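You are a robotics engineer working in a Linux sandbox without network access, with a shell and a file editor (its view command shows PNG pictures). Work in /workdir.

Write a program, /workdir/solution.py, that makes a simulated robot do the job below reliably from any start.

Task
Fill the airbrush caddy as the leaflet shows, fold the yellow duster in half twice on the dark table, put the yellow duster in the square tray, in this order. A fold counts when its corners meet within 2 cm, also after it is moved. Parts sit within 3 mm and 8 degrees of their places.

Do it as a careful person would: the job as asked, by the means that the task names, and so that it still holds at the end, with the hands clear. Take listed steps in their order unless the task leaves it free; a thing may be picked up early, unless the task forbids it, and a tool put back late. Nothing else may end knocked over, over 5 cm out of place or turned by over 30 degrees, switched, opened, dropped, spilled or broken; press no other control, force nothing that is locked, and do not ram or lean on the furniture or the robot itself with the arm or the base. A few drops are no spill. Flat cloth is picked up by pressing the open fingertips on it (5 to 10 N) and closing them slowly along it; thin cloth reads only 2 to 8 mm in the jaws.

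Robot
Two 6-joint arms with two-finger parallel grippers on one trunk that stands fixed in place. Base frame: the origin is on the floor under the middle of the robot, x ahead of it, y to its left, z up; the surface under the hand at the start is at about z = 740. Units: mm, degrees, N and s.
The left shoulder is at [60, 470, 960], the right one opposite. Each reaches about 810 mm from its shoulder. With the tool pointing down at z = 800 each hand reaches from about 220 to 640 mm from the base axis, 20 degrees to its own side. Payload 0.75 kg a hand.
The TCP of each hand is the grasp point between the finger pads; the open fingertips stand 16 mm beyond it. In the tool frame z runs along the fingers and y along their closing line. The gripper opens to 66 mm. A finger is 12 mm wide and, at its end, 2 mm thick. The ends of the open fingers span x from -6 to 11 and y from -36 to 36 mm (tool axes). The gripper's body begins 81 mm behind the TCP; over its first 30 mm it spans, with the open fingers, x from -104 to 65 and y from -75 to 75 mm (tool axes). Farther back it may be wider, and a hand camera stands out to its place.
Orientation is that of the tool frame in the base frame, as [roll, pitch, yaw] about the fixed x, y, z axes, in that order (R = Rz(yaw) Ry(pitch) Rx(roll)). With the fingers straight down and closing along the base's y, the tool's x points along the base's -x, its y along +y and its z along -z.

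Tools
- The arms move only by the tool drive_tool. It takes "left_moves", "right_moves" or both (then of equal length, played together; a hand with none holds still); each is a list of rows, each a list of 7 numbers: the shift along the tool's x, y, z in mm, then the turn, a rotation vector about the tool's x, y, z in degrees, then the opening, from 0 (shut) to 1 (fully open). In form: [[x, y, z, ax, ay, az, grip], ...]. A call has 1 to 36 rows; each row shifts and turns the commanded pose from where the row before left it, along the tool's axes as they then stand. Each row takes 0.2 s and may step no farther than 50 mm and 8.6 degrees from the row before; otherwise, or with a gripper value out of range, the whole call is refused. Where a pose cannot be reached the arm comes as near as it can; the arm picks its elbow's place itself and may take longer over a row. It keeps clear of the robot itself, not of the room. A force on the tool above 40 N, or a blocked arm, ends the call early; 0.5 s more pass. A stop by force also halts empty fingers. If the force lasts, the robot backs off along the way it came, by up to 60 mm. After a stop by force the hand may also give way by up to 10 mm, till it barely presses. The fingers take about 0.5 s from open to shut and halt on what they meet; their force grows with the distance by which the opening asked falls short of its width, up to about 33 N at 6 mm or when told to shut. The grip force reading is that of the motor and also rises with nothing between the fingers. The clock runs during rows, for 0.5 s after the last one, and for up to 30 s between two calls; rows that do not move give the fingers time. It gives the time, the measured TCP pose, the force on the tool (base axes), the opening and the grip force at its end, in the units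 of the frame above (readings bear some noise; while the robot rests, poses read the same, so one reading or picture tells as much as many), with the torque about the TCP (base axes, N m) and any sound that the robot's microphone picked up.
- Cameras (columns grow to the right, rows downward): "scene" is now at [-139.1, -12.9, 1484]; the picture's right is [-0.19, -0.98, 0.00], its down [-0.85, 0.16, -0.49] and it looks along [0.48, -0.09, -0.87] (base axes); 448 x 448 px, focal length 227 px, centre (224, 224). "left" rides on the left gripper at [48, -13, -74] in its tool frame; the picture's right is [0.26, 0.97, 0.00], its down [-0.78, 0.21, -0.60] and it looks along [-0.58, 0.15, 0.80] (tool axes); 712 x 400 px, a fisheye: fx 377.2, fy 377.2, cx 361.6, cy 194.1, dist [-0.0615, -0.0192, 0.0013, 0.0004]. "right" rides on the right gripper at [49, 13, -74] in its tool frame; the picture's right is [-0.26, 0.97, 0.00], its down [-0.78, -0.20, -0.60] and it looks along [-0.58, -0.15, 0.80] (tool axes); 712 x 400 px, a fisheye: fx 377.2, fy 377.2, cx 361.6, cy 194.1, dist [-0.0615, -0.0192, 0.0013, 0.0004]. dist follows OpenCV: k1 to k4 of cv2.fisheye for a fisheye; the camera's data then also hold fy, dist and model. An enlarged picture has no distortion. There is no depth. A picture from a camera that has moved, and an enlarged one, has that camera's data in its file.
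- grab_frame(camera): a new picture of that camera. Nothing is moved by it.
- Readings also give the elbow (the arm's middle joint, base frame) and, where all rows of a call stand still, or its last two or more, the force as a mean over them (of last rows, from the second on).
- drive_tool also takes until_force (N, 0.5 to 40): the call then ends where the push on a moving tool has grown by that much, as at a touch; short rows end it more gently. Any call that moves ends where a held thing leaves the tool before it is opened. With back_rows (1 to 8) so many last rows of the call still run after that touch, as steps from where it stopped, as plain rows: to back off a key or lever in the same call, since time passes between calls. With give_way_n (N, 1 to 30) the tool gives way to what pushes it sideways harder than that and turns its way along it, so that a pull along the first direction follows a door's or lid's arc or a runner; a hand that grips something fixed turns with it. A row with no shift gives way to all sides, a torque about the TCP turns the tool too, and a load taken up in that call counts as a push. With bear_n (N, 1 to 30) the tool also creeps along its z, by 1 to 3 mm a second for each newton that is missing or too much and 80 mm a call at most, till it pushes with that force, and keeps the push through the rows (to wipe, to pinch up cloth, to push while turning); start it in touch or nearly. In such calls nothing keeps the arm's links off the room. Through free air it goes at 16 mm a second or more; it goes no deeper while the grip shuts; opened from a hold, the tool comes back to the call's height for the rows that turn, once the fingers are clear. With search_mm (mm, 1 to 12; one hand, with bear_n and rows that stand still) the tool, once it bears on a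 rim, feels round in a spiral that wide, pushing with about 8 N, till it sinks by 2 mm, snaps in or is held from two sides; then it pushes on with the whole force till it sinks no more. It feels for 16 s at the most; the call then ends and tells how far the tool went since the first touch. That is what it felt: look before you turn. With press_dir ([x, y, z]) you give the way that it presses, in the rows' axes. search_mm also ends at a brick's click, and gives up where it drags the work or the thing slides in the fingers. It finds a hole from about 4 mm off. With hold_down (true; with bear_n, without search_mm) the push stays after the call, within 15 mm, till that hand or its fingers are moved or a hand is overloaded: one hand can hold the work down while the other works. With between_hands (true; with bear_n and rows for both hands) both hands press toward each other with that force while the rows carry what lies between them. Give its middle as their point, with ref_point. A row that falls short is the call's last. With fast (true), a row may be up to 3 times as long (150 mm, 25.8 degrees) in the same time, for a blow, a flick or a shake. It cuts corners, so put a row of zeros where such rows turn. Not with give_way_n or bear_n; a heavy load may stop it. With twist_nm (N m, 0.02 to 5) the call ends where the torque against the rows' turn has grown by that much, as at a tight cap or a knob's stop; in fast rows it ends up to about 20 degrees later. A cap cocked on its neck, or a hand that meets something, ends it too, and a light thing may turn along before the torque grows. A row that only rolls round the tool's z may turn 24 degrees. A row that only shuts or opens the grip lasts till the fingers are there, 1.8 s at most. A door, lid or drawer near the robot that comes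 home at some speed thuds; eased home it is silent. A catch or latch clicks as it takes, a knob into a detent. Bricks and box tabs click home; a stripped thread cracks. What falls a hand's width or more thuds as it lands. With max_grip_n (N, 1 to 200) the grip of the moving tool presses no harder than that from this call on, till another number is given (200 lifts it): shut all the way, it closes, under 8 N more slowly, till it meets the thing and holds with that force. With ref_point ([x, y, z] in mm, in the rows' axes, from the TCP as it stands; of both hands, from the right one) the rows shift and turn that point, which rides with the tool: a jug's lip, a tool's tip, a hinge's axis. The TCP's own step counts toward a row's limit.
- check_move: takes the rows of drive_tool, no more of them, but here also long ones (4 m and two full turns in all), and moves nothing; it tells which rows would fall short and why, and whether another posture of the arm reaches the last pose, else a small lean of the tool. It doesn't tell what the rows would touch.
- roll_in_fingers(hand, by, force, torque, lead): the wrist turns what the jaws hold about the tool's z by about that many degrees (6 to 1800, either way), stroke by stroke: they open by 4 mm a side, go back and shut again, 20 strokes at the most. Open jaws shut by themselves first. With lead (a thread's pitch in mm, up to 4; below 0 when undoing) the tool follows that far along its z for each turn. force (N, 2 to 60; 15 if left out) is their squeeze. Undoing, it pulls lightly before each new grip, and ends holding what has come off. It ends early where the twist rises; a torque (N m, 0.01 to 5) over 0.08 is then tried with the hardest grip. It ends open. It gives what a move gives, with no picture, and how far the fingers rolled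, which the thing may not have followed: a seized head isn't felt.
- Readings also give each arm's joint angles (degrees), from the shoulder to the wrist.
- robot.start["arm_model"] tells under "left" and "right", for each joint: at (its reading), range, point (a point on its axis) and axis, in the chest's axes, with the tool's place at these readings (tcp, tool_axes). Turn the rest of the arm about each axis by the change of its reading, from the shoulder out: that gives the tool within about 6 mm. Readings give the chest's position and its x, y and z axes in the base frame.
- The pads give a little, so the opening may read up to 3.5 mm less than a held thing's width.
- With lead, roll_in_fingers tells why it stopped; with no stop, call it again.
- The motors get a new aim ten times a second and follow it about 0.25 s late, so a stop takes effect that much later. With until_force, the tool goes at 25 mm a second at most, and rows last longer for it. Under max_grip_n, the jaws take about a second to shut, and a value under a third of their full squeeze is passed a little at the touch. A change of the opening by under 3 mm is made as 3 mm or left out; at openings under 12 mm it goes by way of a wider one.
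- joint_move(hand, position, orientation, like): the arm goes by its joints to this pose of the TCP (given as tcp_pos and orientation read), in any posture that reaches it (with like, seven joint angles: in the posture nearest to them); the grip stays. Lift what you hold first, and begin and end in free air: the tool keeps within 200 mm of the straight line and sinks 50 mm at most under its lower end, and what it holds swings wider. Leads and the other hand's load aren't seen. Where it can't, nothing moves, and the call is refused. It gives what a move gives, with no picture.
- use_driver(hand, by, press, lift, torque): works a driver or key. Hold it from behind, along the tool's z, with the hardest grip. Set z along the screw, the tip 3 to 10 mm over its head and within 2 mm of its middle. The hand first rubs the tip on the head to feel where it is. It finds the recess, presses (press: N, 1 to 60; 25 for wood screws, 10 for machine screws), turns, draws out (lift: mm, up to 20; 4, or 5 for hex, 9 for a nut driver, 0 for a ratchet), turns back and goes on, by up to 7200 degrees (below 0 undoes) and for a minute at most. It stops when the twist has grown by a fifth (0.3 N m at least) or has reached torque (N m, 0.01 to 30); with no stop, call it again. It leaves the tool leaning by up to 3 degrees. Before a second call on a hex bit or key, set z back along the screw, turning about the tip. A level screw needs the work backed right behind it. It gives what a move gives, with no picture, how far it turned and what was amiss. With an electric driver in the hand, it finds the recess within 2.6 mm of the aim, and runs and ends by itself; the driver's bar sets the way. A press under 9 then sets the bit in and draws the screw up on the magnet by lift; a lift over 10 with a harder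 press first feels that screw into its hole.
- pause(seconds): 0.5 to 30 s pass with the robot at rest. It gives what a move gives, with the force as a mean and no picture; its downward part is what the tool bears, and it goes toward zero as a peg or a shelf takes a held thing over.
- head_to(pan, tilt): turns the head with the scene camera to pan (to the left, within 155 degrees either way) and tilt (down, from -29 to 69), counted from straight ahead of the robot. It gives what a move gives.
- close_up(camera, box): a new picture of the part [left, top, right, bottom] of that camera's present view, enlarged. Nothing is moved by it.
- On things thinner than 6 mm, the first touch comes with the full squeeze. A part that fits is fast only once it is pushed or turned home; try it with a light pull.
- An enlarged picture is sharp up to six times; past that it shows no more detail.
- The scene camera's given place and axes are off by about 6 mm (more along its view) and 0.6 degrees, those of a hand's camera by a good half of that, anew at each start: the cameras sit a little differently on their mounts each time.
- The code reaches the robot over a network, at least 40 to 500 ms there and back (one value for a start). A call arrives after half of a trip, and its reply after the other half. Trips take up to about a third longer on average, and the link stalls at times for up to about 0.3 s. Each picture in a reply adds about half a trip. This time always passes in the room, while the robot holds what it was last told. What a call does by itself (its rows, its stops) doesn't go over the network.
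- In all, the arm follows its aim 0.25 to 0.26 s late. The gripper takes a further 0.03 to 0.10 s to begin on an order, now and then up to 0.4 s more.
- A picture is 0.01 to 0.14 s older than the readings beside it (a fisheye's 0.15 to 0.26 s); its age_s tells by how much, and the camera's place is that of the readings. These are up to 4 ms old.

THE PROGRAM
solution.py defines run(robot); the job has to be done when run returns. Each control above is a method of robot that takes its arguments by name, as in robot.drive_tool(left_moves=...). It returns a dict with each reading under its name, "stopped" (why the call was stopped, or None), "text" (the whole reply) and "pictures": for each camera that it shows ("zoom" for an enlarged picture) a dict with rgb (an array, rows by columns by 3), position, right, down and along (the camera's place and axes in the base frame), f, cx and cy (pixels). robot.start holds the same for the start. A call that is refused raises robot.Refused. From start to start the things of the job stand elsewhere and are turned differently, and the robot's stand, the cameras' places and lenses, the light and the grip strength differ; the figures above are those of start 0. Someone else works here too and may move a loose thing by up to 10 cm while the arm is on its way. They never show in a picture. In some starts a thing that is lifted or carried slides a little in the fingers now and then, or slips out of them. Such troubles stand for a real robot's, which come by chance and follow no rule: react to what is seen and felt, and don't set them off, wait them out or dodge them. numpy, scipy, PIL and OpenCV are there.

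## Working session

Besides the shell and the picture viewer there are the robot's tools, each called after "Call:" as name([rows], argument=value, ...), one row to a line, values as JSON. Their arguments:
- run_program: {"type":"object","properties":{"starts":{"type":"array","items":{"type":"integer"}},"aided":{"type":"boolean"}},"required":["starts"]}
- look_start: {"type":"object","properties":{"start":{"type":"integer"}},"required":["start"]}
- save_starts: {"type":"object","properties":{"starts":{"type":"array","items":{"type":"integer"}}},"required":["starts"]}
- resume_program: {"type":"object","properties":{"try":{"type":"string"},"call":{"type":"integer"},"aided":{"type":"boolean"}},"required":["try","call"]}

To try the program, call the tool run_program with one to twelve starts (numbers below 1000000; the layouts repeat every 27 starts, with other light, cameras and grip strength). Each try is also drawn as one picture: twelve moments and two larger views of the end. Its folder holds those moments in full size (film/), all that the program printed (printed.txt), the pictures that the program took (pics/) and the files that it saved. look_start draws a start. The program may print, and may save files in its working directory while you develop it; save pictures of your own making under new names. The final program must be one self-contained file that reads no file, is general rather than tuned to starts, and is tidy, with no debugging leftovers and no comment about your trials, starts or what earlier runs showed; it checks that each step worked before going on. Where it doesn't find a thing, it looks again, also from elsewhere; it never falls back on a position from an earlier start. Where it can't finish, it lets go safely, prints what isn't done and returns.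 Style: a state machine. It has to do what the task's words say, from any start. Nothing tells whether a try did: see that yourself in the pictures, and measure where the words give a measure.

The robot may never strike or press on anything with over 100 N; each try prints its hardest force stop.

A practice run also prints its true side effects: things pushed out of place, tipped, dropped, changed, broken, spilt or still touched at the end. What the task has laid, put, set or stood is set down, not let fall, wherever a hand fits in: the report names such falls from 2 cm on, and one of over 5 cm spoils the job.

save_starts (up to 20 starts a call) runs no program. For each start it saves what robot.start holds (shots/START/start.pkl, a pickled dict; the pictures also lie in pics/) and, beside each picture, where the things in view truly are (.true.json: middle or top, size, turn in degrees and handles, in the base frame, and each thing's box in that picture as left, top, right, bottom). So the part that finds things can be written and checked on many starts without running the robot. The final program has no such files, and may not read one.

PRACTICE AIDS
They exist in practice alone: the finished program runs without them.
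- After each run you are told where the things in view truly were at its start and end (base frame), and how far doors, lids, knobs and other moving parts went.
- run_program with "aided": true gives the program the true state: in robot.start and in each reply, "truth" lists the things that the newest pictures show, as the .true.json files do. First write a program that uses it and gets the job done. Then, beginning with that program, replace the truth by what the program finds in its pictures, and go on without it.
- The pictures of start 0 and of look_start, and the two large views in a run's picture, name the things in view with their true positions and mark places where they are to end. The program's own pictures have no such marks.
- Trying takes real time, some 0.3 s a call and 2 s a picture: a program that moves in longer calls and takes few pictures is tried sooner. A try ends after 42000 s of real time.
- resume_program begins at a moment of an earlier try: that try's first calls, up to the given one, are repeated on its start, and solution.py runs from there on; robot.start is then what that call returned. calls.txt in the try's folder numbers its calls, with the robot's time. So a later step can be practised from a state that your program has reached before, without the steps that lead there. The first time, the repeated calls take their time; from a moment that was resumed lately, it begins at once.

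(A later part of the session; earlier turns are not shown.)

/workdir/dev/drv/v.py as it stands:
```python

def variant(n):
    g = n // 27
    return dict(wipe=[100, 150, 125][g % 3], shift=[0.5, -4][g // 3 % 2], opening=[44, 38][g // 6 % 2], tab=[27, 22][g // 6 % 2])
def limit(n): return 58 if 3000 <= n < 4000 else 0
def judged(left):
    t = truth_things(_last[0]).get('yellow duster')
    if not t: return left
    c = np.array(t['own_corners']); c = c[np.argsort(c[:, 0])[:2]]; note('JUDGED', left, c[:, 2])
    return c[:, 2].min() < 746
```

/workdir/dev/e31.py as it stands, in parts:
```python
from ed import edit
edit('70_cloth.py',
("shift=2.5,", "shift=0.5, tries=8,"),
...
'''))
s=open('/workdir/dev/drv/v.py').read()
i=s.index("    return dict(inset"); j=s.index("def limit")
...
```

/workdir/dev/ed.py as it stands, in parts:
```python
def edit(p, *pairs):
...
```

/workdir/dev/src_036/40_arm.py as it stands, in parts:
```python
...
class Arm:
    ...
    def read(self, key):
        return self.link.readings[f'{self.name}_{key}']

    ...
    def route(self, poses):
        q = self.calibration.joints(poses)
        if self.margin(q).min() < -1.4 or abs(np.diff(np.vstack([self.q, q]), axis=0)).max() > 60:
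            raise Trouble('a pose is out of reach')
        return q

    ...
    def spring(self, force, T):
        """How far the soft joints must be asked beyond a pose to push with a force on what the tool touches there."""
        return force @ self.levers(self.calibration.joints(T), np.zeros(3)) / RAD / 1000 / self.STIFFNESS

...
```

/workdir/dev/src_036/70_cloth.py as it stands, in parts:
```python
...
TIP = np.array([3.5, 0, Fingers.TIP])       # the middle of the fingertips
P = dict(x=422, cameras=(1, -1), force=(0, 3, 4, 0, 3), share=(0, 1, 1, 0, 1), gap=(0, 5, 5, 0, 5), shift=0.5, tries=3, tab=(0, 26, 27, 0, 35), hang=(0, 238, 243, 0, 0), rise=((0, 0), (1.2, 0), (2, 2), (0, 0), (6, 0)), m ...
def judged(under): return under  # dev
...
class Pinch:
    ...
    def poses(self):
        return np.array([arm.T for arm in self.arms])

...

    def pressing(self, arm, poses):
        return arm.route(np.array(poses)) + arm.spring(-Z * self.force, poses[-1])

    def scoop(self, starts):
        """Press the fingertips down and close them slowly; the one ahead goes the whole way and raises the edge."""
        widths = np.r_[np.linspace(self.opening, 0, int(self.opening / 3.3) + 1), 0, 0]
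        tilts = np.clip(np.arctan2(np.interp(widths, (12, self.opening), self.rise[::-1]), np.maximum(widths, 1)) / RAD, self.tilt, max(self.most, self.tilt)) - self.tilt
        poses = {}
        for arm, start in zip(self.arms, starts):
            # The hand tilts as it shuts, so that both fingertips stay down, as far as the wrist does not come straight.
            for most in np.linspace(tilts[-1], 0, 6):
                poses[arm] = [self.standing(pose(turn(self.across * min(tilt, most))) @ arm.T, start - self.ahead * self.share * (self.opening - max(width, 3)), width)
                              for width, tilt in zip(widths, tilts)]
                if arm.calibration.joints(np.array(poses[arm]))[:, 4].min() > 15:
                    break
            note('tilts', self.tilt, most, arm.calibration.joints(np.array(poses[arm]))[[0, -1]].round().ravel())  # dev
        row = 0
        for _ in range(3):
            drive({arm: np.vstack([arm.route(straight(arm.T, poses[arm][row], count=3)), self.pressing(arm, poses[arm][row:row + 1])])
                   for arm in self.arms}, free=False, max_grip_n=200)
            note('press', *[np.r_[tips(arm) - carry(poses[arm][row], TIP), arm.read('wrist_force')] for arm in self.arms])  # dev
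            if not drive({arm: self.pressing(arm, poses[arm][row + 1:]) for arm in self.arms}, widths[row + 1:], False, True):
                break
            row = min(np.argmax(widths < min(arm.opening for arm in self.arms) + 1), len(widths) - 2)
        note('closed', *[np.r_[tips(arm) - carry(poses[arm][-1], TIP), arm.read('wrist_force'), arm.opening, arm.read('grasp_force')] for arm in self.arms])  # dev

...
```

```bash
cd /workdir/dev; python - <<'EOF'
from ed import edit
edit('70_cloth.py',
("wipe=120, aside=5, stow=1)","wipe=100, aside=5, stow=1, push=(0, 0, 0, 0, 0))"),
("shift=0.5,","shift=2,"),
("""    def pressing(self, arm, poses):
        return arm.route(np.array(poses)) + arm.spring(-Z * self.force, poses[-1])""",
"""    def pressing(self, arm, poses, push=0):
        return arm.route(np.array(poses)) + arm.spring(-Z * self.force - self.ahead * push, poses[-1])"""),
("self.pressing(arm, poses[arm][row + 1:]) for","self.pressing(arm, poses[arm][row + 1:], P['push'][self.layers]) for"))
EOF
python - <<'EOF'
import re
s=open('/workdir/dev/drv/v.py').read()
s=re.sub(r"    return dict\(.*\n","    return dict(stow=0, rise=[(2, 2), (1.2, 1.0), (2, 1)][g % 3], push=[0, 0, 3][g % 3], opening=[44, 52][g // 3 % 2], tab=[27, 31][g // 3 % 2], wipe=[70, 100][g // 6 % 2])\n",s,1)
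open('/workdir/dev/drv/v.py','w').write(s)
EOF
python build.py util c11 v; cat dry8.py | head -60; python dry8.py "G['judged']=lambda u:0; Pinch.left_behind=lambda *a:0; P['wipe']=70" 0,5,8,10,18,21,26 | tail -20; python -c "print([27*(180+i)+l for i,l in enumerate([21,26,18,26,18,21,18,21,26,21,26,18])])"
```

```text
2896 lines
from fake import *
CENTRES={0:(422,-174),1:(472,-124),2:(472,-74),3:(472,-174),4:(422,-74),5:(522,-24),6:(422,-24),8:(522,26),9:(472,-24),10:(522,-124),18:(422,27),21:(422,-124),26:(522,-124)}
RealCloth=Cloth
def fake_cloth(c,sx,sy,h=-1.3):
    d=object.__new__(RealCloth); k=np.array([(-1,-1,0),(1,-1,0),(1,1,0),(-1,1,0)])*(sx/2,sy/2,0)@turn(Z*h).T+(*c,741); d.corners=k; d.middle=k.mean(0); d.area=sx*sy; d.whole=True; d.size=np.array([sx,sy])
    d.outline=np.vstack([np.linspace(k[i],k[(i+1)%4],200) for i in range(4)]); d.heading=h; return d
for k in('probe','mark','dump','save_job','record','seen','keep'): G[k]=lambda *a,**k:None
last={}
def cc(view,near,out,reach=0):
    if view is not None and view.hand is not None:
        arm=last['arm']; loc=carry(inverse(view.T),near); off=np.arctan2(norm(loc[:2]),loc[2]); L=arm.lens
        uv=unit(loc[:2])*off*(1+np.polyval([*L['dist'][::-1],0],off**2))*L['f']+(L['cx'],L['cy']); last.setdefault('v',[]).append(int(uv[1]))
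    last['c']=near; return near
G['cloth_corner']=cc; G['cloth_rim']=lambda v,e,r=0:e[None]; Head.glance=lambda s,p:type('V',(),dict(hand=None))()
lk=Arm.look
def look(s,p): last['arm']=s; return lk(s,p)
Arm.look=look
lg,tk=Pinch.let_go,Pinch.take
def let(s): last['att']=s.attitudes.ravel().astype(int).tolist(); lg(s); s.arms[0].link.robot.width=0.
def take(s,p): s.arms[0].link.robot.width=4; e=tk(s,p); last['grip']=s.leans.astype(int).tolist()+[a.q[3:].astype(int).tolist() for a in s.arms]; return e
Pinch.let_go,Pinch.take=let,take
def lo(s,t):
    for a in s.arms: park(s.world,a)
Job.look_over=lo
import traceback
def after(s,t,state): out.append(f"FAIL {t} "+' '.join(x.name+str(x.lineno) for x in traceback.extract_tb(t.__traceback__)[2:7])); print(out[-1]); [park(None,a) for a in s.arms]; return s.see_duster
Job.after=after
exec(sys.argv[1]) if len(sys.argv)>1 else 0
for n,c in CENTRES.items():
    if len(sys.argv)>2 and str(n) not in sys.argv[2].split(','): continue
    open('notes.txt','w'); t0=time.time()
    f=Fake('005_start6'); job=Job(f); job.world=w=World(pose(None,(c[0]+130,c[1]+314,750))); tray=Thing('tray',TRAY,pose(None,(c[0],c[1]-271,740))); G['find_tray']=lambda v:tray
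    for name in Job.PARTS: w.parts[name]=Thing(name,shape_of(name),w.place(name))
    job.placed=list(Job.PARTS)
    for a in job.arms: park(None,a); a.calibrated=True
    y=np.clip(-160,c[1]-271+141,c[1]+163-139)+66; x=max(c[0]-25,422); out=[]; y2=np.clip(-60,c[1]-271+220,c[1]+163-105)
    seq=[fake_cloth((c[0]+12,c[1]+27) if n==26 else c,263,260),fake_cloth((x,y),260,133,0),fake_cloth((max(c[0]-167+35,335)+67,y),135,133,0),fake_cloth((c[0],c[1]-271),135,135)]
    def nxt(v):
        if 'grip' in last: out.append(f"{last['grip']}{last.get('att')} v{last.get('v')}")
        last.clear(); return seq.pop(0)
    G['Cloth']=nxt
    G['_job'][0]=job; G['_n'][0]=n; job.run(job.see_duster)
    print(n,c,' | '.join(out).replace(', ',','),round(f.t),round(time.time()-t0),flush=True)
0 (422, -174) [20,0,[10,46,-35],[-2,32,133]][24,-20,4,0] v[-29,188,165] | [-4,[-17,34,161]][-4,0] v[235,203] | [0,[5,72,-48]][0,0] vNone 232 9
5 (522, -24) [20,4,[20,40,-62],[-4,60,140]][28,-24,12,4] v[-31,183,163] | [-4,[-13,39,150]][-4,0] v[236,203] | [12,[14,70,-57]][12,0] vNone 231 8
8 (522, 26) [16,4,[17,40,-63],[-4,68,143]][24,-12,20,8] v[-34,183,184] | [-4,[-12,46,152]][-4,0] v[236,220] | [24,[26,63,-61]][24,0] vNone 232 7
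10 (522, -124) [20,4,[14,52,-48],[-5,49,133]][28,-28,12,4] v[-31,183,163] | [-4,[-13,38,149]][-4,0] v[235,203] | [8,[11,74,-55]][8,0] vNone 236 9
18 (422, 27) [16,4,[18,29,-57],[-4,58,153]][20,-4,8,0] v[-33,183,158] | [-4,[-15,42,162]][-4,0] v[236,203] | [8,[11,71,-47]][8,0] vNone 231 8
21 (422, -124) [20,4,[13,39,-41],[-6,41,143]][24,-20,4,0] v[-30,183,165] | [-4,[-17,34,161]][-4,0] v[235,203] | [0,[5,72,-48]][0,0] vNone 231 8
26 (522, -124) [20,4,[15,50,-52],[-5,53,134]][28,-28,12,4] v[-31,183,163] | [-4,[-13,38,149]][-4,0] v[235,203] | [8,[11,74,-55]][8,0] vNone 236 8
[4881, 4913, 4932, 4967, 4986, 5016, 5040, 5070, 5102, 5124, 5156, 5175]<stdin>:3: DeprecationWarning: 'count' is passed as positional argument
```

Call:
run_program(starts=[4881,4913,4932,4967,4986,5016,5040,5070,5102,5124,5156,5175], aided=true)

```text
start 4881: the program ran to its end; ended at 378 s after 150 calls; force stops 0; side effects: none; picture: runs/037_start4881/film.png
truly, at the start (base frame, mm): airbrush middle [334.0, 358.0, 751.0], turned 14.0 degrees; red paint bottle middle [292.0, 48.0, 781.0], turned -133.0 degrees; yellow paint bottle middle [380.0, 257.0, 781.0], turned -73.0 degrees; blue paint bottle middle [314.0, 147.0, 781.0], turned 77.0 degrees; green paint bottle middle [492.0, 371.0, 752.0], turned 0.0 degrees; cleaner bottle middle [399.0, 126.0, 784.0], turned 5.0 degrees; large colour cup middle [505.0, -98.0, 756.0], turned -148.0 degrees; small colour cup middle [389.0, 190.0, 763.0], turned -154.0 degrees; moisture trap middle [454.0, 240.0, 772.0], turned 170.0 degrees; brass hose coupler middle [433.0, 330.0, 765.0], turned 128.0 degrees; nozzle pot middle [329.0, 234.0, 764.0], turned 174.0 degrees; needle oil bottle middle [453.0, 84.0,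 771.0], turned -76.0 degrees; yellow duster middle [422.0, -124.0, 741.0], its own corners [[555.0, -260.0, 741.0], [559.0, 0.0, 741.0], [296.0, 7.0, 741.0], [292.0, -253.0, 741.0]], 100% lying open; dark table top [500.0, -100.0, 740.0], turned -90.0 degrees; square tray top [421.0, -395.0, 744.0], turned 90.0 degrees; airbrush project board middle [461.0, 190.0, 745.0], turned -90.0 degrees
truly, at the end (base frame, mm): airbrush middle [334.0, 358.0, 751.0], turned 14.0 degrees; red paint bottle middle [292.0, 48.0, 781.0], turned -133.0 degrees; yellow paint bottle middle [380.0, 257.0, 781.0], turned -73.0 degrees; blue paint bottle middle [314.0, 147.0, 781.0], turned 77.0 degrees; green paint bottle middle [492.0, 371.0, 752.0], turned 0.0 degrees; cleaner bottle middle [399.0, 126.0, 784.0], turned 5.0 degrees; large colour cup middle [554.0, 287.0, 774.0], turned 122.0 degrees; small colour cup middle [389.0, 190.0, 763.0], turned -154.0 degrees; moisture trap middle [454.0, 240.0, 772.0], turned 170.0 degrees; brass hose coupler middle [433.0, 330.0, 765.0], turned 128.0 degrees; nozzle pot middle [329.0, 234.0, 764.0], turned 174.0 degrees; needle oil bottle middle [453.0, 84.0, 771.0], turned -76.0 degrees; yellow duster middle [415.0, -100.0, 746.0], its own corners [[351.0, -161.0, 741.0], [348.0, -159.0, 742.0], [363.0, -168.0, 741.0], [350.0, -148.0, 741.0]], 27% lying open; dark table top [500.0, -100.0, 740.0], turned -90.0 degrees; square tray top [421.0, -395.0, 744.0], turned 90.0 degrees; square tray middle [421.0, -395.0, 751.0], turned -90.0 degrees
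Not done: the airbrush is not in the caddy; the moisture trap is not in the caddy; the small colour cup is not in the caddy; the large colour cup is not in the caddy; the needle oil bottle is not in the caddy; the nozzle pot is not in the caddy; the brass hose coupler is not in the caddy; the cleaner bottle is not in the caddy; the green paint bottle is not in the caddy; the blue paint bottle is not in the caddy; the yellow paint bottle is not in the caddy; the red paint bottle is not in the caddy

start 4913: the program ran to its end; ended at 378 s after 148 calls; force stops 0; side effects: none; picture: runs/037_start4913/film.png
truly, at the start (base frame, mm): airbrush middle [417.0, 230.0, 756.0], turned -90.0 degrees; red paint bottle middle [573.0, 12.0, 772.0], turned -130.0 degrees; yellow paint bottle middle [621.0, 388.0, 781.0], turned 115.0 degrees; blue paint bottle middle [528.0, 238.0, 781.0], turned 51.0 degrees; green paint bottle middle [486.0, 429.0, 752.0], turned 178.0 degrees; cleaner bottle middle [415.0, 341.0, 784.0], turned 108.0 degrees; large colour cup middle [582.0, 94.0, 765.0], turned -2.0 degrees; small colour cup middle [360.0, 271.0, 753.0], turned -69.0 degrees; moisture trap middle [548.0, 283.0, 772.0], turned 30.0 degrees; brass hose coupler middle [491.0, 186.0, 765.0], turned -95.0 degrees; nozzle pot middle [519.0, 327.0, 764.0], turned 64.0 degrees; needle oil bottle middle [421.0, 118.0, 771.0], turned 38.0 degrees; yellow duster middle [534.0, -96.0, 741.0], its own corners [[667.0, -233.0, 741.0], [671.0, 27.0, 741.0], [408.0, 35.0, 741.0], [404.0, -225.0, 741.0]], 100% lying open; dark table top [600.0, -50.0, 740.0], turned -90.0 degrees; square tray top [521.0, -345.0, 744.0], turned 90.0 degrees; airbrush project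 board middle [561.0, 240.0, 745.0], turned -90.0 degrees
truly, at the end (base frame, mm): airbrush middle [417.0, 230.0, 756.0], turned -90.0 degrees; red paint bottle middle [702.0, 283.0, 790.0], turned -50.0 degrees; yellow paint bottle middle [621.0, 388.0, 781.0], turned 115.0 degrees; blue paint bottle middle [528.0, 238.0, 781.0], turned 51.0 degrees; green paint bottle middle [486.0, 429.0, 752.0], turned 178.0 degrees; cleaner bottle middle [415.0, 341.0, 784.0], turned 108.0 degrees; large colour cup middle [582.0, 94.0, 765.0], turned -2.0 degrees; small colour cup middle [360.0, 271.0, 753.0], turned -69.0 degrees; moisture trap middle [548.0, 283.0, 772.0], turned 30.0 degrees; brass hose coupler middle [491.0, 186.0, 765.0], turned -95.0 degrees; nozzle pot middle [519.0, 327.0, 764.0], turned 64.0 degrees; needle oil bottle middle [421.0, 118.0, 771.0], turned 38.0 degrees; yellow duster middle [492.0, -77.0, 745.0], its own corners [[418.0, -127.0, 741.0], [444.0, -136.0, 743.0], [445.0, -147.0, 743.0], [431.0, -148.0, 741.0]], 30% lying open; dark table top [600.0, -50.0, 740.0], turned -90.0 degrees; square tray top [521.0, -345.0, 744.0], turned 90.0 degrees; square tray middle [521.0, -345.0, 751.0], turned -90.0 degrees
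Not done: the airbrush is not in the caddy; the moisture trap is not in the caddy; the small colour cup is not in the caddy; the large colour cup is not in the caddy; the needle oil bottle is not in the caddy; the nozzle pot is not in the caddy; the brass hose coupler is not in the caddy; the cleaner bottle is not in the caddy; the green paint bottle is not in the caddy; the blue paint bottle is not in the caddy; the yellow paint bottle is not in the caddy; the red paint bottle is not in the caddy

start 4932: the program ran to its end; ended at 421 s after 167 calls; force stops 0; side effects: none; picture: runs/037_start4932/film.png
truly, at the start (base frame, mm): airbrush middle [317.0, 330.0, 756.0], turned -90.0 degrees; red paint bottle middle [480.0, 44.0, 772.0], turned -36.0 degrees; yellow paint bottle middle [273.0, 446.0, 771.0], turned -77.0 degrees; blue paint bottle middle [278.0, 490.0, 771.0], turned 6.0 degrees; green paint bottle middle [381.0, 398.0, 781.0], turned -90.0 degrees; cleaner bottle middle [395.0, 286.0, 784.0], turned 175.0 degrees; large colour cup middle [421.0, 218.0, 765.0], turned -87.0 degrees; moisture trap middle [450.0, 417.0, 772.0], turned -36.0 degrees; brass hose coupler middle [301.0, 208.0, 765.0], turned 42.0 degrees; needle oil bottle middle [323.0, 489.0, 771.0], turned -45.0 degrees; yellow duster middle [422.0, 27.0, 741.0], its own corners [[555.0, -110.0, 741.0], [559.0, 151.0, 741.0], [296.0, 158.0, 741.0], [292.0, -103.0, 741.0]], 100% lying open; dark table top [499.0, 50.0, 740.0], turned -90.0 degrees; square tray top [421.0, -245.0, 744.0], turned 90.0 degrees; airbrush project board middle [461.0, 340.0, 745.0], turned -90.0 degrees; caddy leaflet middle [648.0, -99.0, 885.0], turned -89.0 degrees;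 square tray middle [421.0, -245.0, 751.0], turned -90.0 degrees
truly, at the end (base frame, mm): airbrush middle [317.0, 330.0, 756.0], turned -90.0 degrees; red paint bottle middle [601.0, 384.0, 790.0], turned 3.0 degrees; yellow paint bottle middle [273.0, 446.0, 771.0], turned -77.0 degrees; blue paint bottle middle [278.0, 490.0, 771.0], turned 6.0 degrees; green paint bottle middle [381.0, 398.0, 781.0], turned -90.0 degrees; cleaner bottle middle [395.0, 286.0, 784.0], turned 175.0 degrees; large colour cup middle [421.0, 218.0, 765.0], turned -87.0 degrees; moisture trap middle [450.0, 417.0, 772.0], turned -36.0 degrees; brass hose coupler middle [301.0, 208.0, 765.0], turned 42.0 degrees; needle oil bottle middle [323.0, 489.0, 771.0], turned -45.0 degrees; yellow duster middle [420.0, -32.0, 746.0], its own corners [[359.0, -94.0, 742.0], [353.0, -92.0, 742.0], [362.0, -100.0, 742.0], [362.0, -85.0, 741.0]], 28% lying open; dark table top [499.0, 50.0, 740.0], turned -90.0 degrees; square tray top [421.0, -245.0, 744.0], turned 90.0 degrees; airbrush project board middle [461.0, 340.0, 745.0], turned -90.0 degrees; airbrush caddy middle [552.0, 340.0, 760.0], turned -90.0 degrees; square tray middle [421.0, -245.0, 751.0], turned -90.0 degrees
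Not done: the airbrush is not in the caddy; the moisture trap is not in the caddy; the small colour cup is not in the caddy; the large colour cup is not in the caddy; the needle oil bottle is not in the caddy; the nozzle pot is not in the caddy; the brass hose coupler is not in the caddy; the cleaner bottle is not in the caddy; the green paint bottle is not in the caddy; the blue paint bottle is not in the caddy; the yellow paint bottle is not in the caddy; the red paint bottle is not in the caddy

start 4967: the program ran to its end; ended at 378 s after 150 calls; force stops 0; side effects: none; picture: runs/037_start4967/film.png
truly, at the start (base frame, mm): airbrush middle [417.0, 230.0, 756.0], turned -90.0 degrees; red paint bottle middle [573.0, 12.0, 772.0], turned -130.0 degrees; yellow paint bottle middle [621.0, 388.0, 781.0], turned 115.0 degrees; blue paint bottle middle [528.0, 238.0, 781.0], turned 51.0 degrees; green paint bottle middle [486.0, 429.0, 752.0], turned 178.0 degrees; cleaner bottle middle [415.0, 341.0, 784.0], turned 108.0 degrees; large colour cup middle [582.0, 94.0, 765.0], turned -2.0 degrees; small colour cup middle [360.0, 271.0, 753.0], turned -69.0 degrees; moisture trap middle [548.0, 283.0, 772.0], turned 30.0 degrees; brass hose coupler middle [491.0, 186.0, 765.0], turned -95.0 degrees; nozzle pot middle [519.0, 327.0, 764.0], turned 64.0 degrees; needle oil bottle middle [421.0, 118.0, 771.0], turned 38.0 degrees; yellow duster middle [534.0, -96.0, 741.0], its own corners [[667.0, -233.0, 741.0], [671.0, 27.0, 741.0], [408.0, 35.0, 741.0], [404.0, -225.0, 741.0]], 100% lying open; dark table top [600.0, -50.0, 740.0], turned -90.0 degrees; square tray top [521.0, -345.0, 744.0], turned 90.0 degrees; airbrush project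 board middle [561.0, 240.0, 745.0], turned -90.0 degrees
truly, at the end (base frame, mm): airbrush middle [417.0, 230.0, 756.0], turned -90.0 degrees; red paint bottle middle [702.0, 283.0, 790.0], turned -40.0 degrees; yellow paint bottle middle [621.0, 388.0, 781.0], turned 115.0 degrees; blue paint bottle middle [528.0, 238.0, 781.0], turned 51.0 degrees; green paint bottle middle [486.0, 429.0, 752.0], turned 178.0 degrees; cleaner bottle middle [415.0, 341.0, 784.0], turned 108.0 degrees; large colour cup middle [582.0, 94.0, 765.0], turned -2.0 degrees; small colour cup middle [360.0, 271.0, 753.0], turned -69.0 degrees; moisture trap middle [548.0, 283.0, 772.0], turned 30.0 degrees; brass hose coupler middle [491.0, 186.0, 765.0], turned -95.0 degrees; nozzle pot middle [519.0, 327.0, 764.0], turned 64.0 degrees; needle oil bottle middle [421.0, 118.0, 771.0], turned 38.0 degrees; yellow duster middle [486.0, -91.0, 746.0], its own corners [[415.0, -134.0, 741.0], [433.0, -158.0, 741.0], [432.0, -156.0, 742.0], [429.0, -154.0, 741.0]], 29% lying open; dark table top [600.0, -50.0, 740.0], turned -90.0 degrees; square tray top [521.0, -345.0, 744.0], turned 90.0 degrees; square tray middle [521.0, -345.0, 751.0], turned -90.0 degrees
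Not done: the airbrush is not in the caddy; the moisture trap is not in the caddy; the small colour cup is not in the caddy; the large colour cup is not in the caddy; the needle oil bottle is not in the caddy; the nozzle pot is not in the caddy; the brass hose coupler is not in the caddy; the cleaner bottle is not in the caddy; the green paint bottle is not in the caddy; the blue paint bottle is not in the caddy; the yellow paint bottle is not in the caddy; the red paint bottle is not in the caddy

start 4986: the program ran to its end; ended at 401 s after 167 calls; force stops 0; side effects: none; picture: runs/037_start4986/film.png
truly, at the start (base frame, mm): airbrush middle [317.0, 330.0, 756.0], turned -90.0 degrees; red paint bottle middle [480.0, 44.0, 772.0], turned -36.0 degrees; yellow paint bottle middle [273.0, 446.0, 771.0], turned -77.0 degrees; blue paint bottle middle [278.0, 490.0, 771.0], turned 6.0 degrees; green paint bottle middle [381.0, 398.0, 781.0], turned -90.0 degrees; cleaner bottle middle [395.0, 286.0, 784.0], turned 175.0 degrees; large colour cup middle [421.0, 218.0, 765.0], turned -87.0 degrees; small colour cup middle [494.0, 193.0, 763.0], turned -126.0 degrees; moisture trap middle [450.0, 417.0, 772.0], turned -36.0 degrees; brass hose coupler middle [301.0, 208.0, 765.0], turned 42.0 degrees; nozzle pot middle [524.0, 137.0, 756.0], turned -26.0 degrees; needle oil bottle middle [323.0, 489.0, 771.0], turned -45.0 degrees; yellow duster middle [422.0, 27.0, 741.0], its own corners [[555.0, -110.0, 741.0], [559.0, 151.0, 741.0], [296.0, 158.0, 741.0], [292.0, -103.0, 741.0]], 100% lying open; dark table top [499.0, 50.0, 740.0], turned -90.0 degrees; square tray top [421.0, -245.0, 744.0], turned 90.0 degrees; airbrush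 project board middle [461.0, 340.0, 745.0], turned -90.0 degrees
truly, at the end (base frame, mm): airbrush middle [317.0, 330.0, 756.0], turned -90.0 degrees; red paint bottle middle [601.0, 384.0, 790.0], turned -5.0 degrees; yellow paint bottle middle [273.0, 446.0, 771.0], turned -77.0 degrees; blue paint bottle middle [278.0, 490.0, 771.0], turned 6.0 degrees; green paint bottle middle [381.0, 398.0, 781.0], turned -90.0 degrees; cleaner bottle middle [395.0, 286.0, 784.0], turned 175.0 degrees; large colour cup middle [421.0, 218.0, 765.0], turned -87.0 degrees; small colour cup middle [494.0, 193.0, 763.0], turned -126.0 degrees; moisture trap middle [450.0, 417.0, 772.0], turned -36.0 degrees; brass hose coupler middle [301.0, 208.0, 765.0], turned 42.0 degrees; nozzle pot middle [555.0, 278.0, 773.0], turned 43.0 degrees; needle oil bottle middle [323.0, 489.0, 771.0], turned -45.0 degrees; yellow duster middle [421.0, -47.0, 746.0], its own corners [[348.0, -88.0, 742.0], [364.0, -110.0, 742.0], [363.0, -113.0, 742.0], [361.0, -108.0, 741.0]], 29% lying open; dark table top [499.0, 50.0, 740.0], turned -90.0 degrees; square tray top [421.0, -245.0, 744.0], turned 90.0 degrees; airbrush project board middle [461.0, 340.0, 745.0], turned -90.0 degrees
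Not done: the airbrush is not in the caddy; the moisture trap is not in the caddy; the small colour cup is not in the caddy; the large colour cup is not in the caddy; the needle oil bottle is not in the caddy; the nozzle pot is not in the caddy; the brass hose coupler is not in the caddy; the cleaner bottle is not in the caddy; the green paint bottle is not in the caddy; the blue paint bottle is not in the caddy; the yellow paint bottle is not in the caddy; the red paint bottle is not in the caddy

start 5016: the program ran to its end; ended at 365 s after 147 calls; force stops 0; side effects: none; picture: runs/037_start5016/film.png
truly, at the start (base frame, mm): airbrush middle [334.0, 358.0, 751.0], turned 14.0 degrees; red paint bottle middle [292.0, 48.0, 781.0], turned -133.0 degrees; yellow paint bottle middle [380.0, 257.0, 781.0], turned -73.0 degrees; blue paint bottle middle [314.0, 147.0, 781.0], turned 77.0 degrees; green paint bottle middle [492.0, 371.0, 752.0], turned 0.0 degrees; cleaner bottle middle [399.0, 126.0, 784.0], turned 5.0 degrees; large colour cup middle [505.0, -98.0, 756.0], turned -148.0 degrees; small colour cup middle [389.0, 190.0, 763.0], turned -154.0 degrees; moisture trap middle [454.0, 240.0, 772.0], turned 170.0 degrees; brass hose coupler middle [433.0, 330.0, 765.0], turned 128.0 degrees; nozzle pot middle [329.0, 234.0, 764.0], turned 174.0 degrees; needle oil bottle middle [453.0, 84.0, 771.0], turned -76.0 degrees; yellow duster middle [422.0, -124.0, 741.0], its own corners [[555.0, -260.0, 741.0], [559.0, 0.0, 741.0], [296.0, 7.0, 741.0], [292.0, -253.0, 741.0]], 100% lying open; dark table top [500.0, -100.0, 740.0], turned -90.0 degrees; square tray top [421.0, -395.0, 744.0], turned 90.0 degrees; airbrush project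 board middle [461.0, 190.0, 745.0], turned -90.0 degrees
truly, at the end (base frame, mm): airbrush middle [334.0, 358.0, 751.0], turned 14.0 degrees; red paint bottle middle [292.0, 48.0, 781.0], turned -133.0 degrees; yellow paint bottle middle [380.0, 257.0, 781.0], turned -73.0 degrees; blue paint bottle middle [314.0, 147.0, 781.0], turned 77.0 degrees; green paint bottle middle [492.0, 371.0, 752.0], turned 0.0 degrees; cleaner bottle middle [399.0, 126.0, 784.0], turned 5.0 degrees; large colour cup middle [556.0, 288.0, 774.0], turned -37.0 degrees; small colour cup middle [389.0, 190.0, 763.0], turned -154.0 degrees; moisture trap middle [454.0, 240.0, 772.0], turned 170.0 degrees; brass hose coupler middle [433.0, 330.0, 765.0], turned 128.0 degrees; nozzle pot middle [329.0, 234.0, 764.0], turned 174.0 degrees; needle oil bottle middle [453.0, 84.0, 771.0], turned -76.0 degrees; yellow duster middle [430.0, -109.0, 747.0], its own corners [[362.0, -157.0, 742.0], [376.0, -177.0, 741.0], [383.0, -189.0, 741.0], [373.0, -172.0, 741.0]], 29% lying open; dark table top [500.0, -100.0, 740.0], turned -90.0 degrees; square tray top [421.0, -395.0, 744.0], turned 90.0 degrees; square tray middle [421.0, -395.0, 751.0], turned -90.0 degrees
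Not done: the airbrush is not in the caddy; the moisture trap is not in the caddy; the small colour cup is not in the caddy; the large colour cup is not in the caddy; the needle oil bottle is not in the caddy; the nozzle pot is not in the caddy; the brass hose coupler is not in the caddy; the cleaner bottle is not in the caddy; the green paint bottle is not in the caddy; the blue paint bottle is not in the caddy; the yellow paint bottle is not in the caddy; the red paint bottle is not in the caddy

start 5040: the program ran to its end; ended at 436 s after 184 calls; force stops 0; side effects: none; picture: runs/037_start5040/film.png
truly, at the start (base frame, mm): airbrush middle [317.0, 330.0, 756.0], turned -90.0 degrees; red paint bottle middle [480.0, 43.0, 772.0], turned -36.0 degrees; yellow paint bottle middle [273.0, 446.0, 771.0], turned -77.0 degrees; blue paint bottle middle [278.0, 490.0, 771.0], turned 6.0 degrees; green paint bottle middle [381.0, 398.0, 781.0], turned -90.0 degrees; cleaner bottle middle [395.0, 286.0, 784.0], turned 175.0 degrees; large colour cup middle [421.0, 218.0, 765.0], turned -87.0 degrees; moisture trap middle [450.0, 417.0, 772.0], turned -36.0 degrees; brass hose coupler middle [301.0, 208.0, 765.0], turned 42.0 degrees; needle oil bottle middle [323.0, 489.0, 771.0], turned -45.0 degrees; yellow duster middle [422.0, 26.0, 741.0], its own corners [[555.0, -110.0, 741.0], [559.0, 150.0, 741.0], [296.0, 157.0, 741.0], [292.0, -103.0, 741.0]], 100% lying open; dark table top [500.0, 50.0, 740.0], turned -90.0 degrees; square tray top [421.0, -245.0, 744.0], turned 90.0 degrees; airbrush project board middle [461.0, 340.0, 745.0], turned -90.0 degrees; airbrush caddy middle [552.0, 340.0, 760.0], turned -90.0 degrees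; square tray middle [421.0, -245.0, 751.0], turned -90.0 degrees
truly, at the end (base frame, mm): airbrush middle [317.0, 330.0, 756.0], turned -90.0 degrees; red paint bottle middle [600.0, 383.0, 790.0], turned -6.0 degrees; yellow paint bottle middle [273.0, 446.0, 771.0], turned -77.0 degrees; blue paint bottle middle [278.0, 490.0, 771.0], turned 6.0 degrees; green paint bottle middle [381.0, 398.0, 781.0], turned -90.0 degrees; cleaner bottle middle [395.0, 286.0, 784.0], turned 175.0 degrees; large colour cup middle [421.0, 218.0, 765.0], turned -87.0 degrees; moisture trap middle [450.0, 417.0, 772.0], turned -36.0 degrees; brass hose coupler middle [301.0, 208.0, 765.0], turned 42.0 degrees; needle oil bottle middle [323.0, 489.0, 771.0], turned -45.0 degrees; yellow duster middle [403.0, -38.0, 746.0], its own corners [[340.0, -91.0, 741.0], [338.0, -98.0, 742.0], [339.0, -101.0, 743.0], [355.0, -108.0, 746.0]], 28% lying open; dark table top [500.0, 50.0, 740.0], turned -90.0 degrees; square tray top [421.0, -245.0, 744.0], turned 90.0 degrees; airbrush project board middle [461.0, 340.0, 745.0], turned -90.0 degrees; airbrush caddy middle [552.0, 340.0, 760.0], turned -90.0 degrees; square tray middle [421.0, -245.0, 751.0], turned -90.0 degrees
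Not done: the airbrush is not in the caddy; the moisture trap is not in the caddy; the small colour cup is not in the caddy; the large colour cup is not in the caddy; the needle oil bottle is not in the caddy; the nozzle pot is not in the caddy; the brass hose coupler is not in the caddy; the cleaner bottle is not in the caddy; the green paint bottle is not in the caddy; the blue paint bottle is not in the caddy; the yellow paint bottle is not in the caddy; the red paint bottle is not in the caddy

start 5070: the program ran to its end; ended at 343 s after 143 calls; force stops 0; side effects: none; picture: runs/037_start5070/film.png
truly, at the start (base frame, mm): airbrush middle [334.0, 358.0, 751.0], turned 14.0 degrees; red paint bottle middle [292.0, 48.0, 781.0], turned -133.0 degrees; yellow paint bottle middle [380.0, 257.0, 781.0], turned -73.0 degrees; blue paint bottle middle [314.0, 147.0, 781.0], turned 77.0 degrees; green paint bottle middle [492.0, 371.0, 752.0], turned 0.0 degrees; cleaner bottle middle [399.0, 126.0, 784.0], turned 5.0 degrees; large colour cup middle [505.0, -98.0, 756.0], turned -148.0 degrees; small colour cup middle [389.0, 190.0, 763.0], turned -154.0 degrees; moisture trap middle [454.0, 240.0, 772.0], turned 170.0 degrees; brass hose coupler middle [433.0, 330.0, 765.0], turned 128.0 degrees; nozzle pot middle [329.0, 234.0, 764.0], turned 174.0 degrees; needle oil bottle middle [453.0, 84.0, 771.0], turned -76.0 degrees; yellow duster middle [422.0, -124.0, 741.0], its own corners [[555.0, -260.0, 741.0], [559.0, 0.0, 741.0], [296.0, 7.0, 741.0], [292.0, -253.0, 741.0]], 100% lying open; dark table top [500.0, -100.0, 740.0], turned -90.0 degrees; square tray top [421.0, -395.0, 744.0], turned 90.0 degrees; airbrush project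 board middle [461.0, 190.0, 745.0], turned -90.0 degrees
truly, at the end (base frame, mm): airbrush middle [334.0, 358.0, 751.0], turned 14.0 degrees; red paint bottle middle [292.0, 48.0, 781.0], turned -133.0 degrees; yellow paint bottle middle [380.0, 257.0, 781.0], turned -73.0 degrees; blue paint bottle middle [314.0, 147.0, 781.0], turned 77.0 degrees; green paint bottle middle [492.0, 371.0, 752.0], turned 0.0 degrees; cleaner bottle middle [399.0, 126.0, 784.0], turned 5.0 degrees; large colour cup middle [556.0, 288.0, 774.0], turned 132.0 degrees; small colour cup middle [389.0, 190.0, 763.0], turned -154.0 degrees; moisture trap middle [454.0, 240.0, 772.0], turned 170.0 degrees; brass hose coupler middle [433.0, 330.0, 765.0], turned 128.0 degrees; nozzle pot middle [329.0, 234.0, 764.0], turned 174.0 degrees; needle oil bottle middle [453.0, 84.0, 771.0], turned -76.0 degrees; yellow duster middle [415.0, -83.0, 746.0], its own corners [[343.0, -139.0, 742.0], [390.0, -92.0, 743.0], [354.0, -138.0, 744.0], [355.0, -132.0, 741.0]], 26% lying open; dark table top [500.0, -100.0, 740.0], turned -90.0 degrees; square tray top [421.0, -395.0, 744.0], turned 90.0 degrees; square tray middle [421.0, -395.0, 751.0], turned -90.0 degrees
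Not done: the airbrush is not in the caddy; the moisture trap is not in the caddy; the small colour cup is not in the caddy; the large colour cup is not in the caddy; the needle oil bottle is not in the caddy; the nozzle pot is not in the caddy; the brass hose coupler is not in the caddy; the cleaner bottle is not in the caddy; the green paint bottle is not in the caddy; the blue paint bottle is not in the caddy; the yellow paint bottle is not in the caddy; the red paint bottle is not in the caddy

start 5102: the program ran to its end; ended at 386 s after 163 calls; force stops 0; side effects: none; picture: runs/037_start5102/film.png
truly, at the start (base frame, mm): airbrush middle [417.0, 230.0, 756.0], turned -90.0 degrees; red paint bottle middle [573.0, 12.0, 772.0], turned -130.0 degrees; yellow paint bottle middle [621.0, 388.0, 781.0], turned 115.0 degrees; blue paint bottle middle [528.0, 238.0, 781.0], turned 51.0 degrees; green paint bottle middle [486.0, 429.0, 752.0], turned 178.0 degrees; cleaner bottle middle [415.0, 341.0, 784.0], turned 108.0 degrees; large colour cup middle [582.0, 94.0, 765.0], turned -2.0 degrees; small colour cup middle [360.0, 271.0, 753.0], turned -69.0 degrees; moisture trap middle [548.0, 283.0, 772.0], turned 30.0 degrees; brass hose coupler middle [491.0, 186.0, 765.0], turned -95.0 degrees; nozzle pot middle [519.0, 327.0, 764.0], turned 64.0 degrees; needle oil bottle middle [421.0, 118.0, 771.0], turned 38.0 degrees; yellow duster middle [534.0, -97.0, 741.0], its own corners [[667.0, -233.0, 741.0], [671.0, 27.0, 741.0], [408.0, 35.0, 741.0], [404.0, -225.0, 741.0]], 100% lying open; dark table top [600.0, -50.0, 740.0], turned -90.0 degrees; square tray top [521.0, -345.0, 744.0], turned 90.0 degrees; airbrush project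 board middle [561.0, 240.0, 745.0], turned -90.0 degrees
truly, at the end (base frame, mm): airbrush middle [417.0, 230.0, 756.0], turned -90.0 degrees; red paint bottle middle [702.0, 283.0, 790.0], turned -120.0 degrees; yellow paint bottle middle [621.0, 388.0, 781.0], turned 115.0 degrees; blue paint bottle middle [528.0, 238.0, 781.0], turned 51.0 degrees; green paint bottle middle [486.0, 429.0, 752.0], turned 178.0 degrees; cleaner bottle middle [415.0, 341.0, 784.0], turned 108.0 degrees; large colour cup middle [582.0, 94.0, 765.0], turned -2.0 degrees; small colour cup middle [360.0, 271.0, 753.0], turned -69.0 degrees; moisture trap middle [548.0, 283.0, 772.0], turned 30.0 degrees; brass hose coupler middle [491.0, 186.0, 765.0], turned -95.0 degrees; nozzle pot middle [519.0, 327.0, 764.0], turned 64.0 degrees; needle oil bottle middle [421.0, 118.0, 771.0], turned 38.0 degrees; yellow duster middle [474.0, -102.0, 746.0], its own corners [[401.0, -149.0, 741.0], [417.0, -161.0, 743.0], [420.0, -167.0, 743.0], [413.0, -166.0, 741.0]], 29% lying open; dark table top [600.0, -50.0, 740.0], turned -90.0 degrees; square tray top [521.0, -345.0, 744.0], turned 90.0 degrees; square tray middle [521.0, -345.0, 751.0], turned -90.0 degrees
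Not done: the airbrush is not in the caddy; the moisture trap is not in the caddy; the small colour cup is not in the caddy; the large colour cup is not in the caddy; the needle oil bottle is not in the caddy; the nozzle pot is not in the caddy; the brass hose coupler is not in the caddy; the cleaner bottle is not in the caddy; the green paint bottle is not in the caddy; the blue paint bottle is not in the caddy; the yellow paint bottle is not in the caddy; the red paint bottle is not in the caddy

start 5124: the program ran to its end; ended at 325 s after 146 calls; force stops 0; side effects: none; picture: runs/037_start5124/film.png
truly, at the start (base frame, mm): airbrush middle [334.0, 358.0, 751.0], turned 14.0 degrees; red paint bottle middle [292.0, 48.0, 781.0], turned -133.0 degrees; yellow paint bottle middle [380.0, 257.0, 781.0], turned -73.0 degrees; blue paint bottle middle [314.0, 147.0, 781.0], turned 77.0 degrees; green paint bottle middle [492.0, 371.0, 752.0], turned 0.0 degrees; cleaner bottle middle [399.0, 126.0, 784.0], turned 5.0 degrees; large colour cup middle [505.0, -98.0, 756.0], turned -148.0 degrees; small colour cup middle [389.0, 190.0, 763.0], turned -154.0 degrees; moisture trap middle [454.0, 240.0, 772.0], turned 170.0 degrees; brass hose coupler middle [433.0, 330.0, 765.0], turned 128.0 degrees; nozzle pot middle [329.0, 234.0, 764.0], turned 174.0 degrees; needle oil bottle middle [453.0, 84.0, 771.0], turned -76.0 degrees; yellow duster middle [422.0, -124.0, 741.0], its own corners [[555.0, -260.0, 741.0], [559.0, 0.0, 741.0], [296.0, 7.0, 741.0], [292.0, -253.0, 741.0]], 100% lying open; dark table top [500.0, -100.0, 740.0], turned -90.0 degrees; square tray top [421.0, -395.0, 744.0], turned 90.0 degrees; caddy leaflet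 middle [643.0, -225.0, 885.0], turned -93.0 degrees
truly, at the end (base frame, mm): airbrush middle [334.0, 358.0, 751.0], turned 14.0 degrees; red paint bottle middle [292.0, 48.0, 781.0], turned -133.0 degrees; yellow paint bottle middle [380.0, 257.0, 781.0], turned -73.0 degrees; blue paint bottle middle [314.0, 147.0, 781.0], turned 77.0 degrees; green paint bottle middle [492.0, 371.0, 752.0], turned 0.0 degrees; cleaner bottle middle [399.0, 126.0, 784.0], turned 5.0 degrees; large colour cup middle [555.0, 288.0, 774.0], turned 132.0 degrees; small colour cup middle [389.0, 190.0, 763.0], turned -154.0 degrees; moisture trap middle [454.0, 240.0, 772.0], turned 170.0 degrees; nozzle pot middle [329.0, 234.0, 764.0], turned 174.0 degrees; needle oil bottle middle [453.0, 84.0, 771.0], turned -76.0 degrees; yellow duster middle [428.0, -101.0, 746.0], its own corners [[362.0, -160.0, 742.0], [366.0, -163.0, 743.0], [367.0, -158.0, 745.0], [372.0, -157.0, 741.0]], 27% lying open; dark table top [500.0, -100.0, 740.0], turned -90.0 degrees; square tray top [421.0, -395.0, 744.0], turned 90.0 degrees; square tray middle [421.0, -395.0, 751.0], turned -90.0 degrees
Not done: the airbrush is not in the caddy; the moisture trap is not in the caddy; the small colour cup is not in the caddy; the large colour cup is not in the caddy; the needle oil bottle is not in the caddy; the nozzle pot is not in the caddy; the brass hose coupler is not in the caddy; the cleaner bottle is not in the caddy; the green paint bottle is not in the caddy; the blue paint bottle is not in the caddy; the yellow paint bottle is not in the caddy; the red paint bottle is not in the caddy

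start 5156: the program ran to its end; ended at 340 s after 145 calls; force stops 0; side effects: none; picture: runs/037_start5156/film.png
truly, at the start (base frame, mm): airbrush middle [417.0, 230.0, 756.0], turned -90.0 degrees; red paint bottle middle [573.0, 12.0, 772.0], turned -130.0 degrees; yellow paint bottle middle [621.0, 388.0, 781.0], turned 115.0 degrees; blue paint bottle middle [528.0, 238.0, 781.0], turned 51.0 degrees; green paint bottle middle [486.0, 429.0, 752.0], turned 178.0 degrees; cleaner bottle middle [415.0, 341.0, 784.0], turned 108.0 degrees; large colour cup middle [582.0, 94.0, 765.0], turned -2.0 degrees; small colour cup middle [360.0, 271.0, 753.0], turned -69.0 degrees; moisture trap middle [548.0, 283.0, 772.0], turned 30.0 degrees; brass hose coupler middle [491.0, 186.0, 765.0], turned -95.0 degrees; nozzle pot middle [519.0, 327.0, 764.0], turned 64.0 degrees; needle oil bottle middle [421.0, 118.0, 771.0], turned 38.0 degrees; yellow duster middle [534.0, -96.0, 741.0], its own corners [[667.0, -233.0, 741.0], [671.0, 27.0, 741.0], [408.0, 35.0, 741.0], [404.0, -225.0, 741.0]], 100% lying open; dark table top [600.0, -50.0, 740.0], turned -90.0 degrees; square tray top [521.0, -345.0, 744.0], turned 90.0 degrees; airbrush project board middle [561.0, 240.0, 745.0], turned -90.0 degrees
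truly, at the end (base frame, mm): airbrush middle [417.0, 230.0, 756.0], turned -90.0 degrees; red paint bottle middle [701.0, 283.0, 790.0], turned -51.0 degrees; yellow paint bottle middle [621.0, 388.0, 781.0], turned 115.0 degrees; blue paint bottle middle [528.0, 238.0, 781.0], turned 51.0 degrees; green paint bottle middle [486.0, 429.0, 752.0], turned 178.0 degrees; cleaner bottle middle [415.0, 341.0, 784.0], turned 108.0 degrees; large colour cup middle [582.0, 94.0, 765.0], turned -2.0 degrees; small colour cup middle [360.0, 271.0, 753.0], turned -69.0 degrees; moisture trap middle [548.0, 283.0, 772.0], turned 30.0 degrees; brass hose coupler middle [491.0, 186.0, 765.0], turned -95.0 degrees; nozzle pot middle [519.0, 327.0, 764.0], turned 64.0 degrees; needle oil bottle middle [421.0, 118.0, 771.0], turned 38.0 degrees; yellow duster middle [483.0, -83.0, 746.0], its own corners [[405.0, -124.0, 741.0], [435.0, -148.0, 742.0], [432.0, -152.0, 741.0], [418.0, -145.0, 741.0]], 30% lying open; dark table top [600.0, -50.0, 740.0], turned -90.0 degrees; square tray top [521.0, -345.0, 744.0], turned 90.0 degrees; square tray middle [521.0, -345.0, 751.0], turned -90.0 degrees
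Not done: the airbrush is not in the caddy; the moisture trap is not in the caddy; the small colour cup is not in the caddy; the large colour cup is not in the caddy; the needle oil bottle is not in the caddy; the nozzle pot is not in the caddy; the brass hose coupler is not in the caddy; the cleaner bottle is not in the caddy; the green paint bottle is not in the caddy; the blue paint bottle is not in the caddy; the yellow paint bottle is not in the caddy; the red paint bottle is not in the caddy

start 5175: the program ran to its end; ended at 339 s after 154 calls; force stops 0; side effects: none; picture: runs/037_start5175/film.png
truly, at the start (base frame, mm): airbrush middle [317.0, 330.0, 756.0], turned -90.0 degrees; red paint bottle middle [480.0, 44.0, 772.0], turned -36.0 degrees; yellow paint bottle middle [273.0, 446.0, 771.0], turned -77.0 degrees; blue paint bottle middle [278.0, 490.0, 771.0], turned 6.0 degrees; green paint bottle middle [381.0, 398.0, 781.0], turned -90.0 degrees; cleaner bottle middle [395.0, 286.0, 784.0], turned 175.0 degrees; large colour cup middle [421.0, 218.0, 765.0], turned -87.0 degrees; small colour cup middle [494.0, 193.0, 763.0], turned -126.0 degrees; moisture trap middle [450.0, 417.0, 772.0], turned -36.0 degrees; brass hose coupler middle [301.0, 208.0, 765.0], turned 42.0 degrees; nozzle pot middle [524.0, 137.0, 756.0], turned -26.0 degrees; needle oil bottle middle [323.0, 489.0, 771.0], turned -45.0 degrees; yellow duster middle [422.0, 27.0, 741.0], its own corners [[555.0, -110.0, 741.0], [559.0, 151.0, 741.0], [296.0, 158.0, 741.0], [292.0, -103.0, 741.0]], 100% lying open; dark table top [499.0, 50.0, 740.0], turned -90.0 degrees; square tray top [421.0, -245.0, 744.0], turned 90.0 degrees; caddy leaflet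 middle [648.0, -99.0, 885.0], turned -89.0 degrees
truly, at the end (base frame, mm): airbrush middle [317.0, 330.0, 756.0], turned -90.0 degrees; red paint bottle middle [602.0, 383.0, 790.0], turned -6.0 degrees; yellow paint bottle middle [273.0, 446.0, 771.0], turned -77.0 degrees; blue paint bottle middle [278.0, 490.0, 771.0], turned 6.0 degrees; green paint bottle middle [381.0, 398.0, 781.0], turned -90.0 degrees; cleaner bottle middle [395.0, 286.0, 784.0], turned 175.0 degrees; large colour cup middle [421.0, 218.0, 765.0], turned -87.0 degrees; small colour cup middle [437.0, 172.0, 749.0], turned -81.0 degrees; moisture trap middle [450.0, 417.0, 772.0], turned -36.0 degrees; brass hose coupler middle [301.0, 208.0, 765.0], turned 42.0 degrees; nozzle pot middle [554.0, 278.0, 773.0], turned 46.0 degrees; needle oil bottle middle [323.0, 489.0, 771.0], turned -45.0 degrees; yellow duster middle [407.0, -37.0, 747.0], its own corners [[341.0, -98.0, 742.0], [348.0, -99.0, 743.0], [349.0, -101.0, 743.0], [351.0, -95.0, 741.0]], 27% lying open; dark table top [499.0, 50.0, 740.0], turned -90.0 degrees; square tray top [421.0, -245.0, 744.0], turned 90.0 degrees; airbrush project board middle [461.0, 340.0, 745.0], turned -90.0 degrees
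Not done: the airbrush is not in the caddy; the moisture trap is not in the caddy; the small colour cup is not in the caddy; the large colour cup is not in the caddy; the needle oil bottle is not in the caddy; the nozzle pot is not in the caddy; the brass hose coupler is not in the caddy; the cleaner bottle is not in the caddy; the green paint bottle is not in the caddy; the blue paint bottle is not in the caddy; the yellow paint bottle is not in the caddy; the red paint bottle is not in the caddy
```

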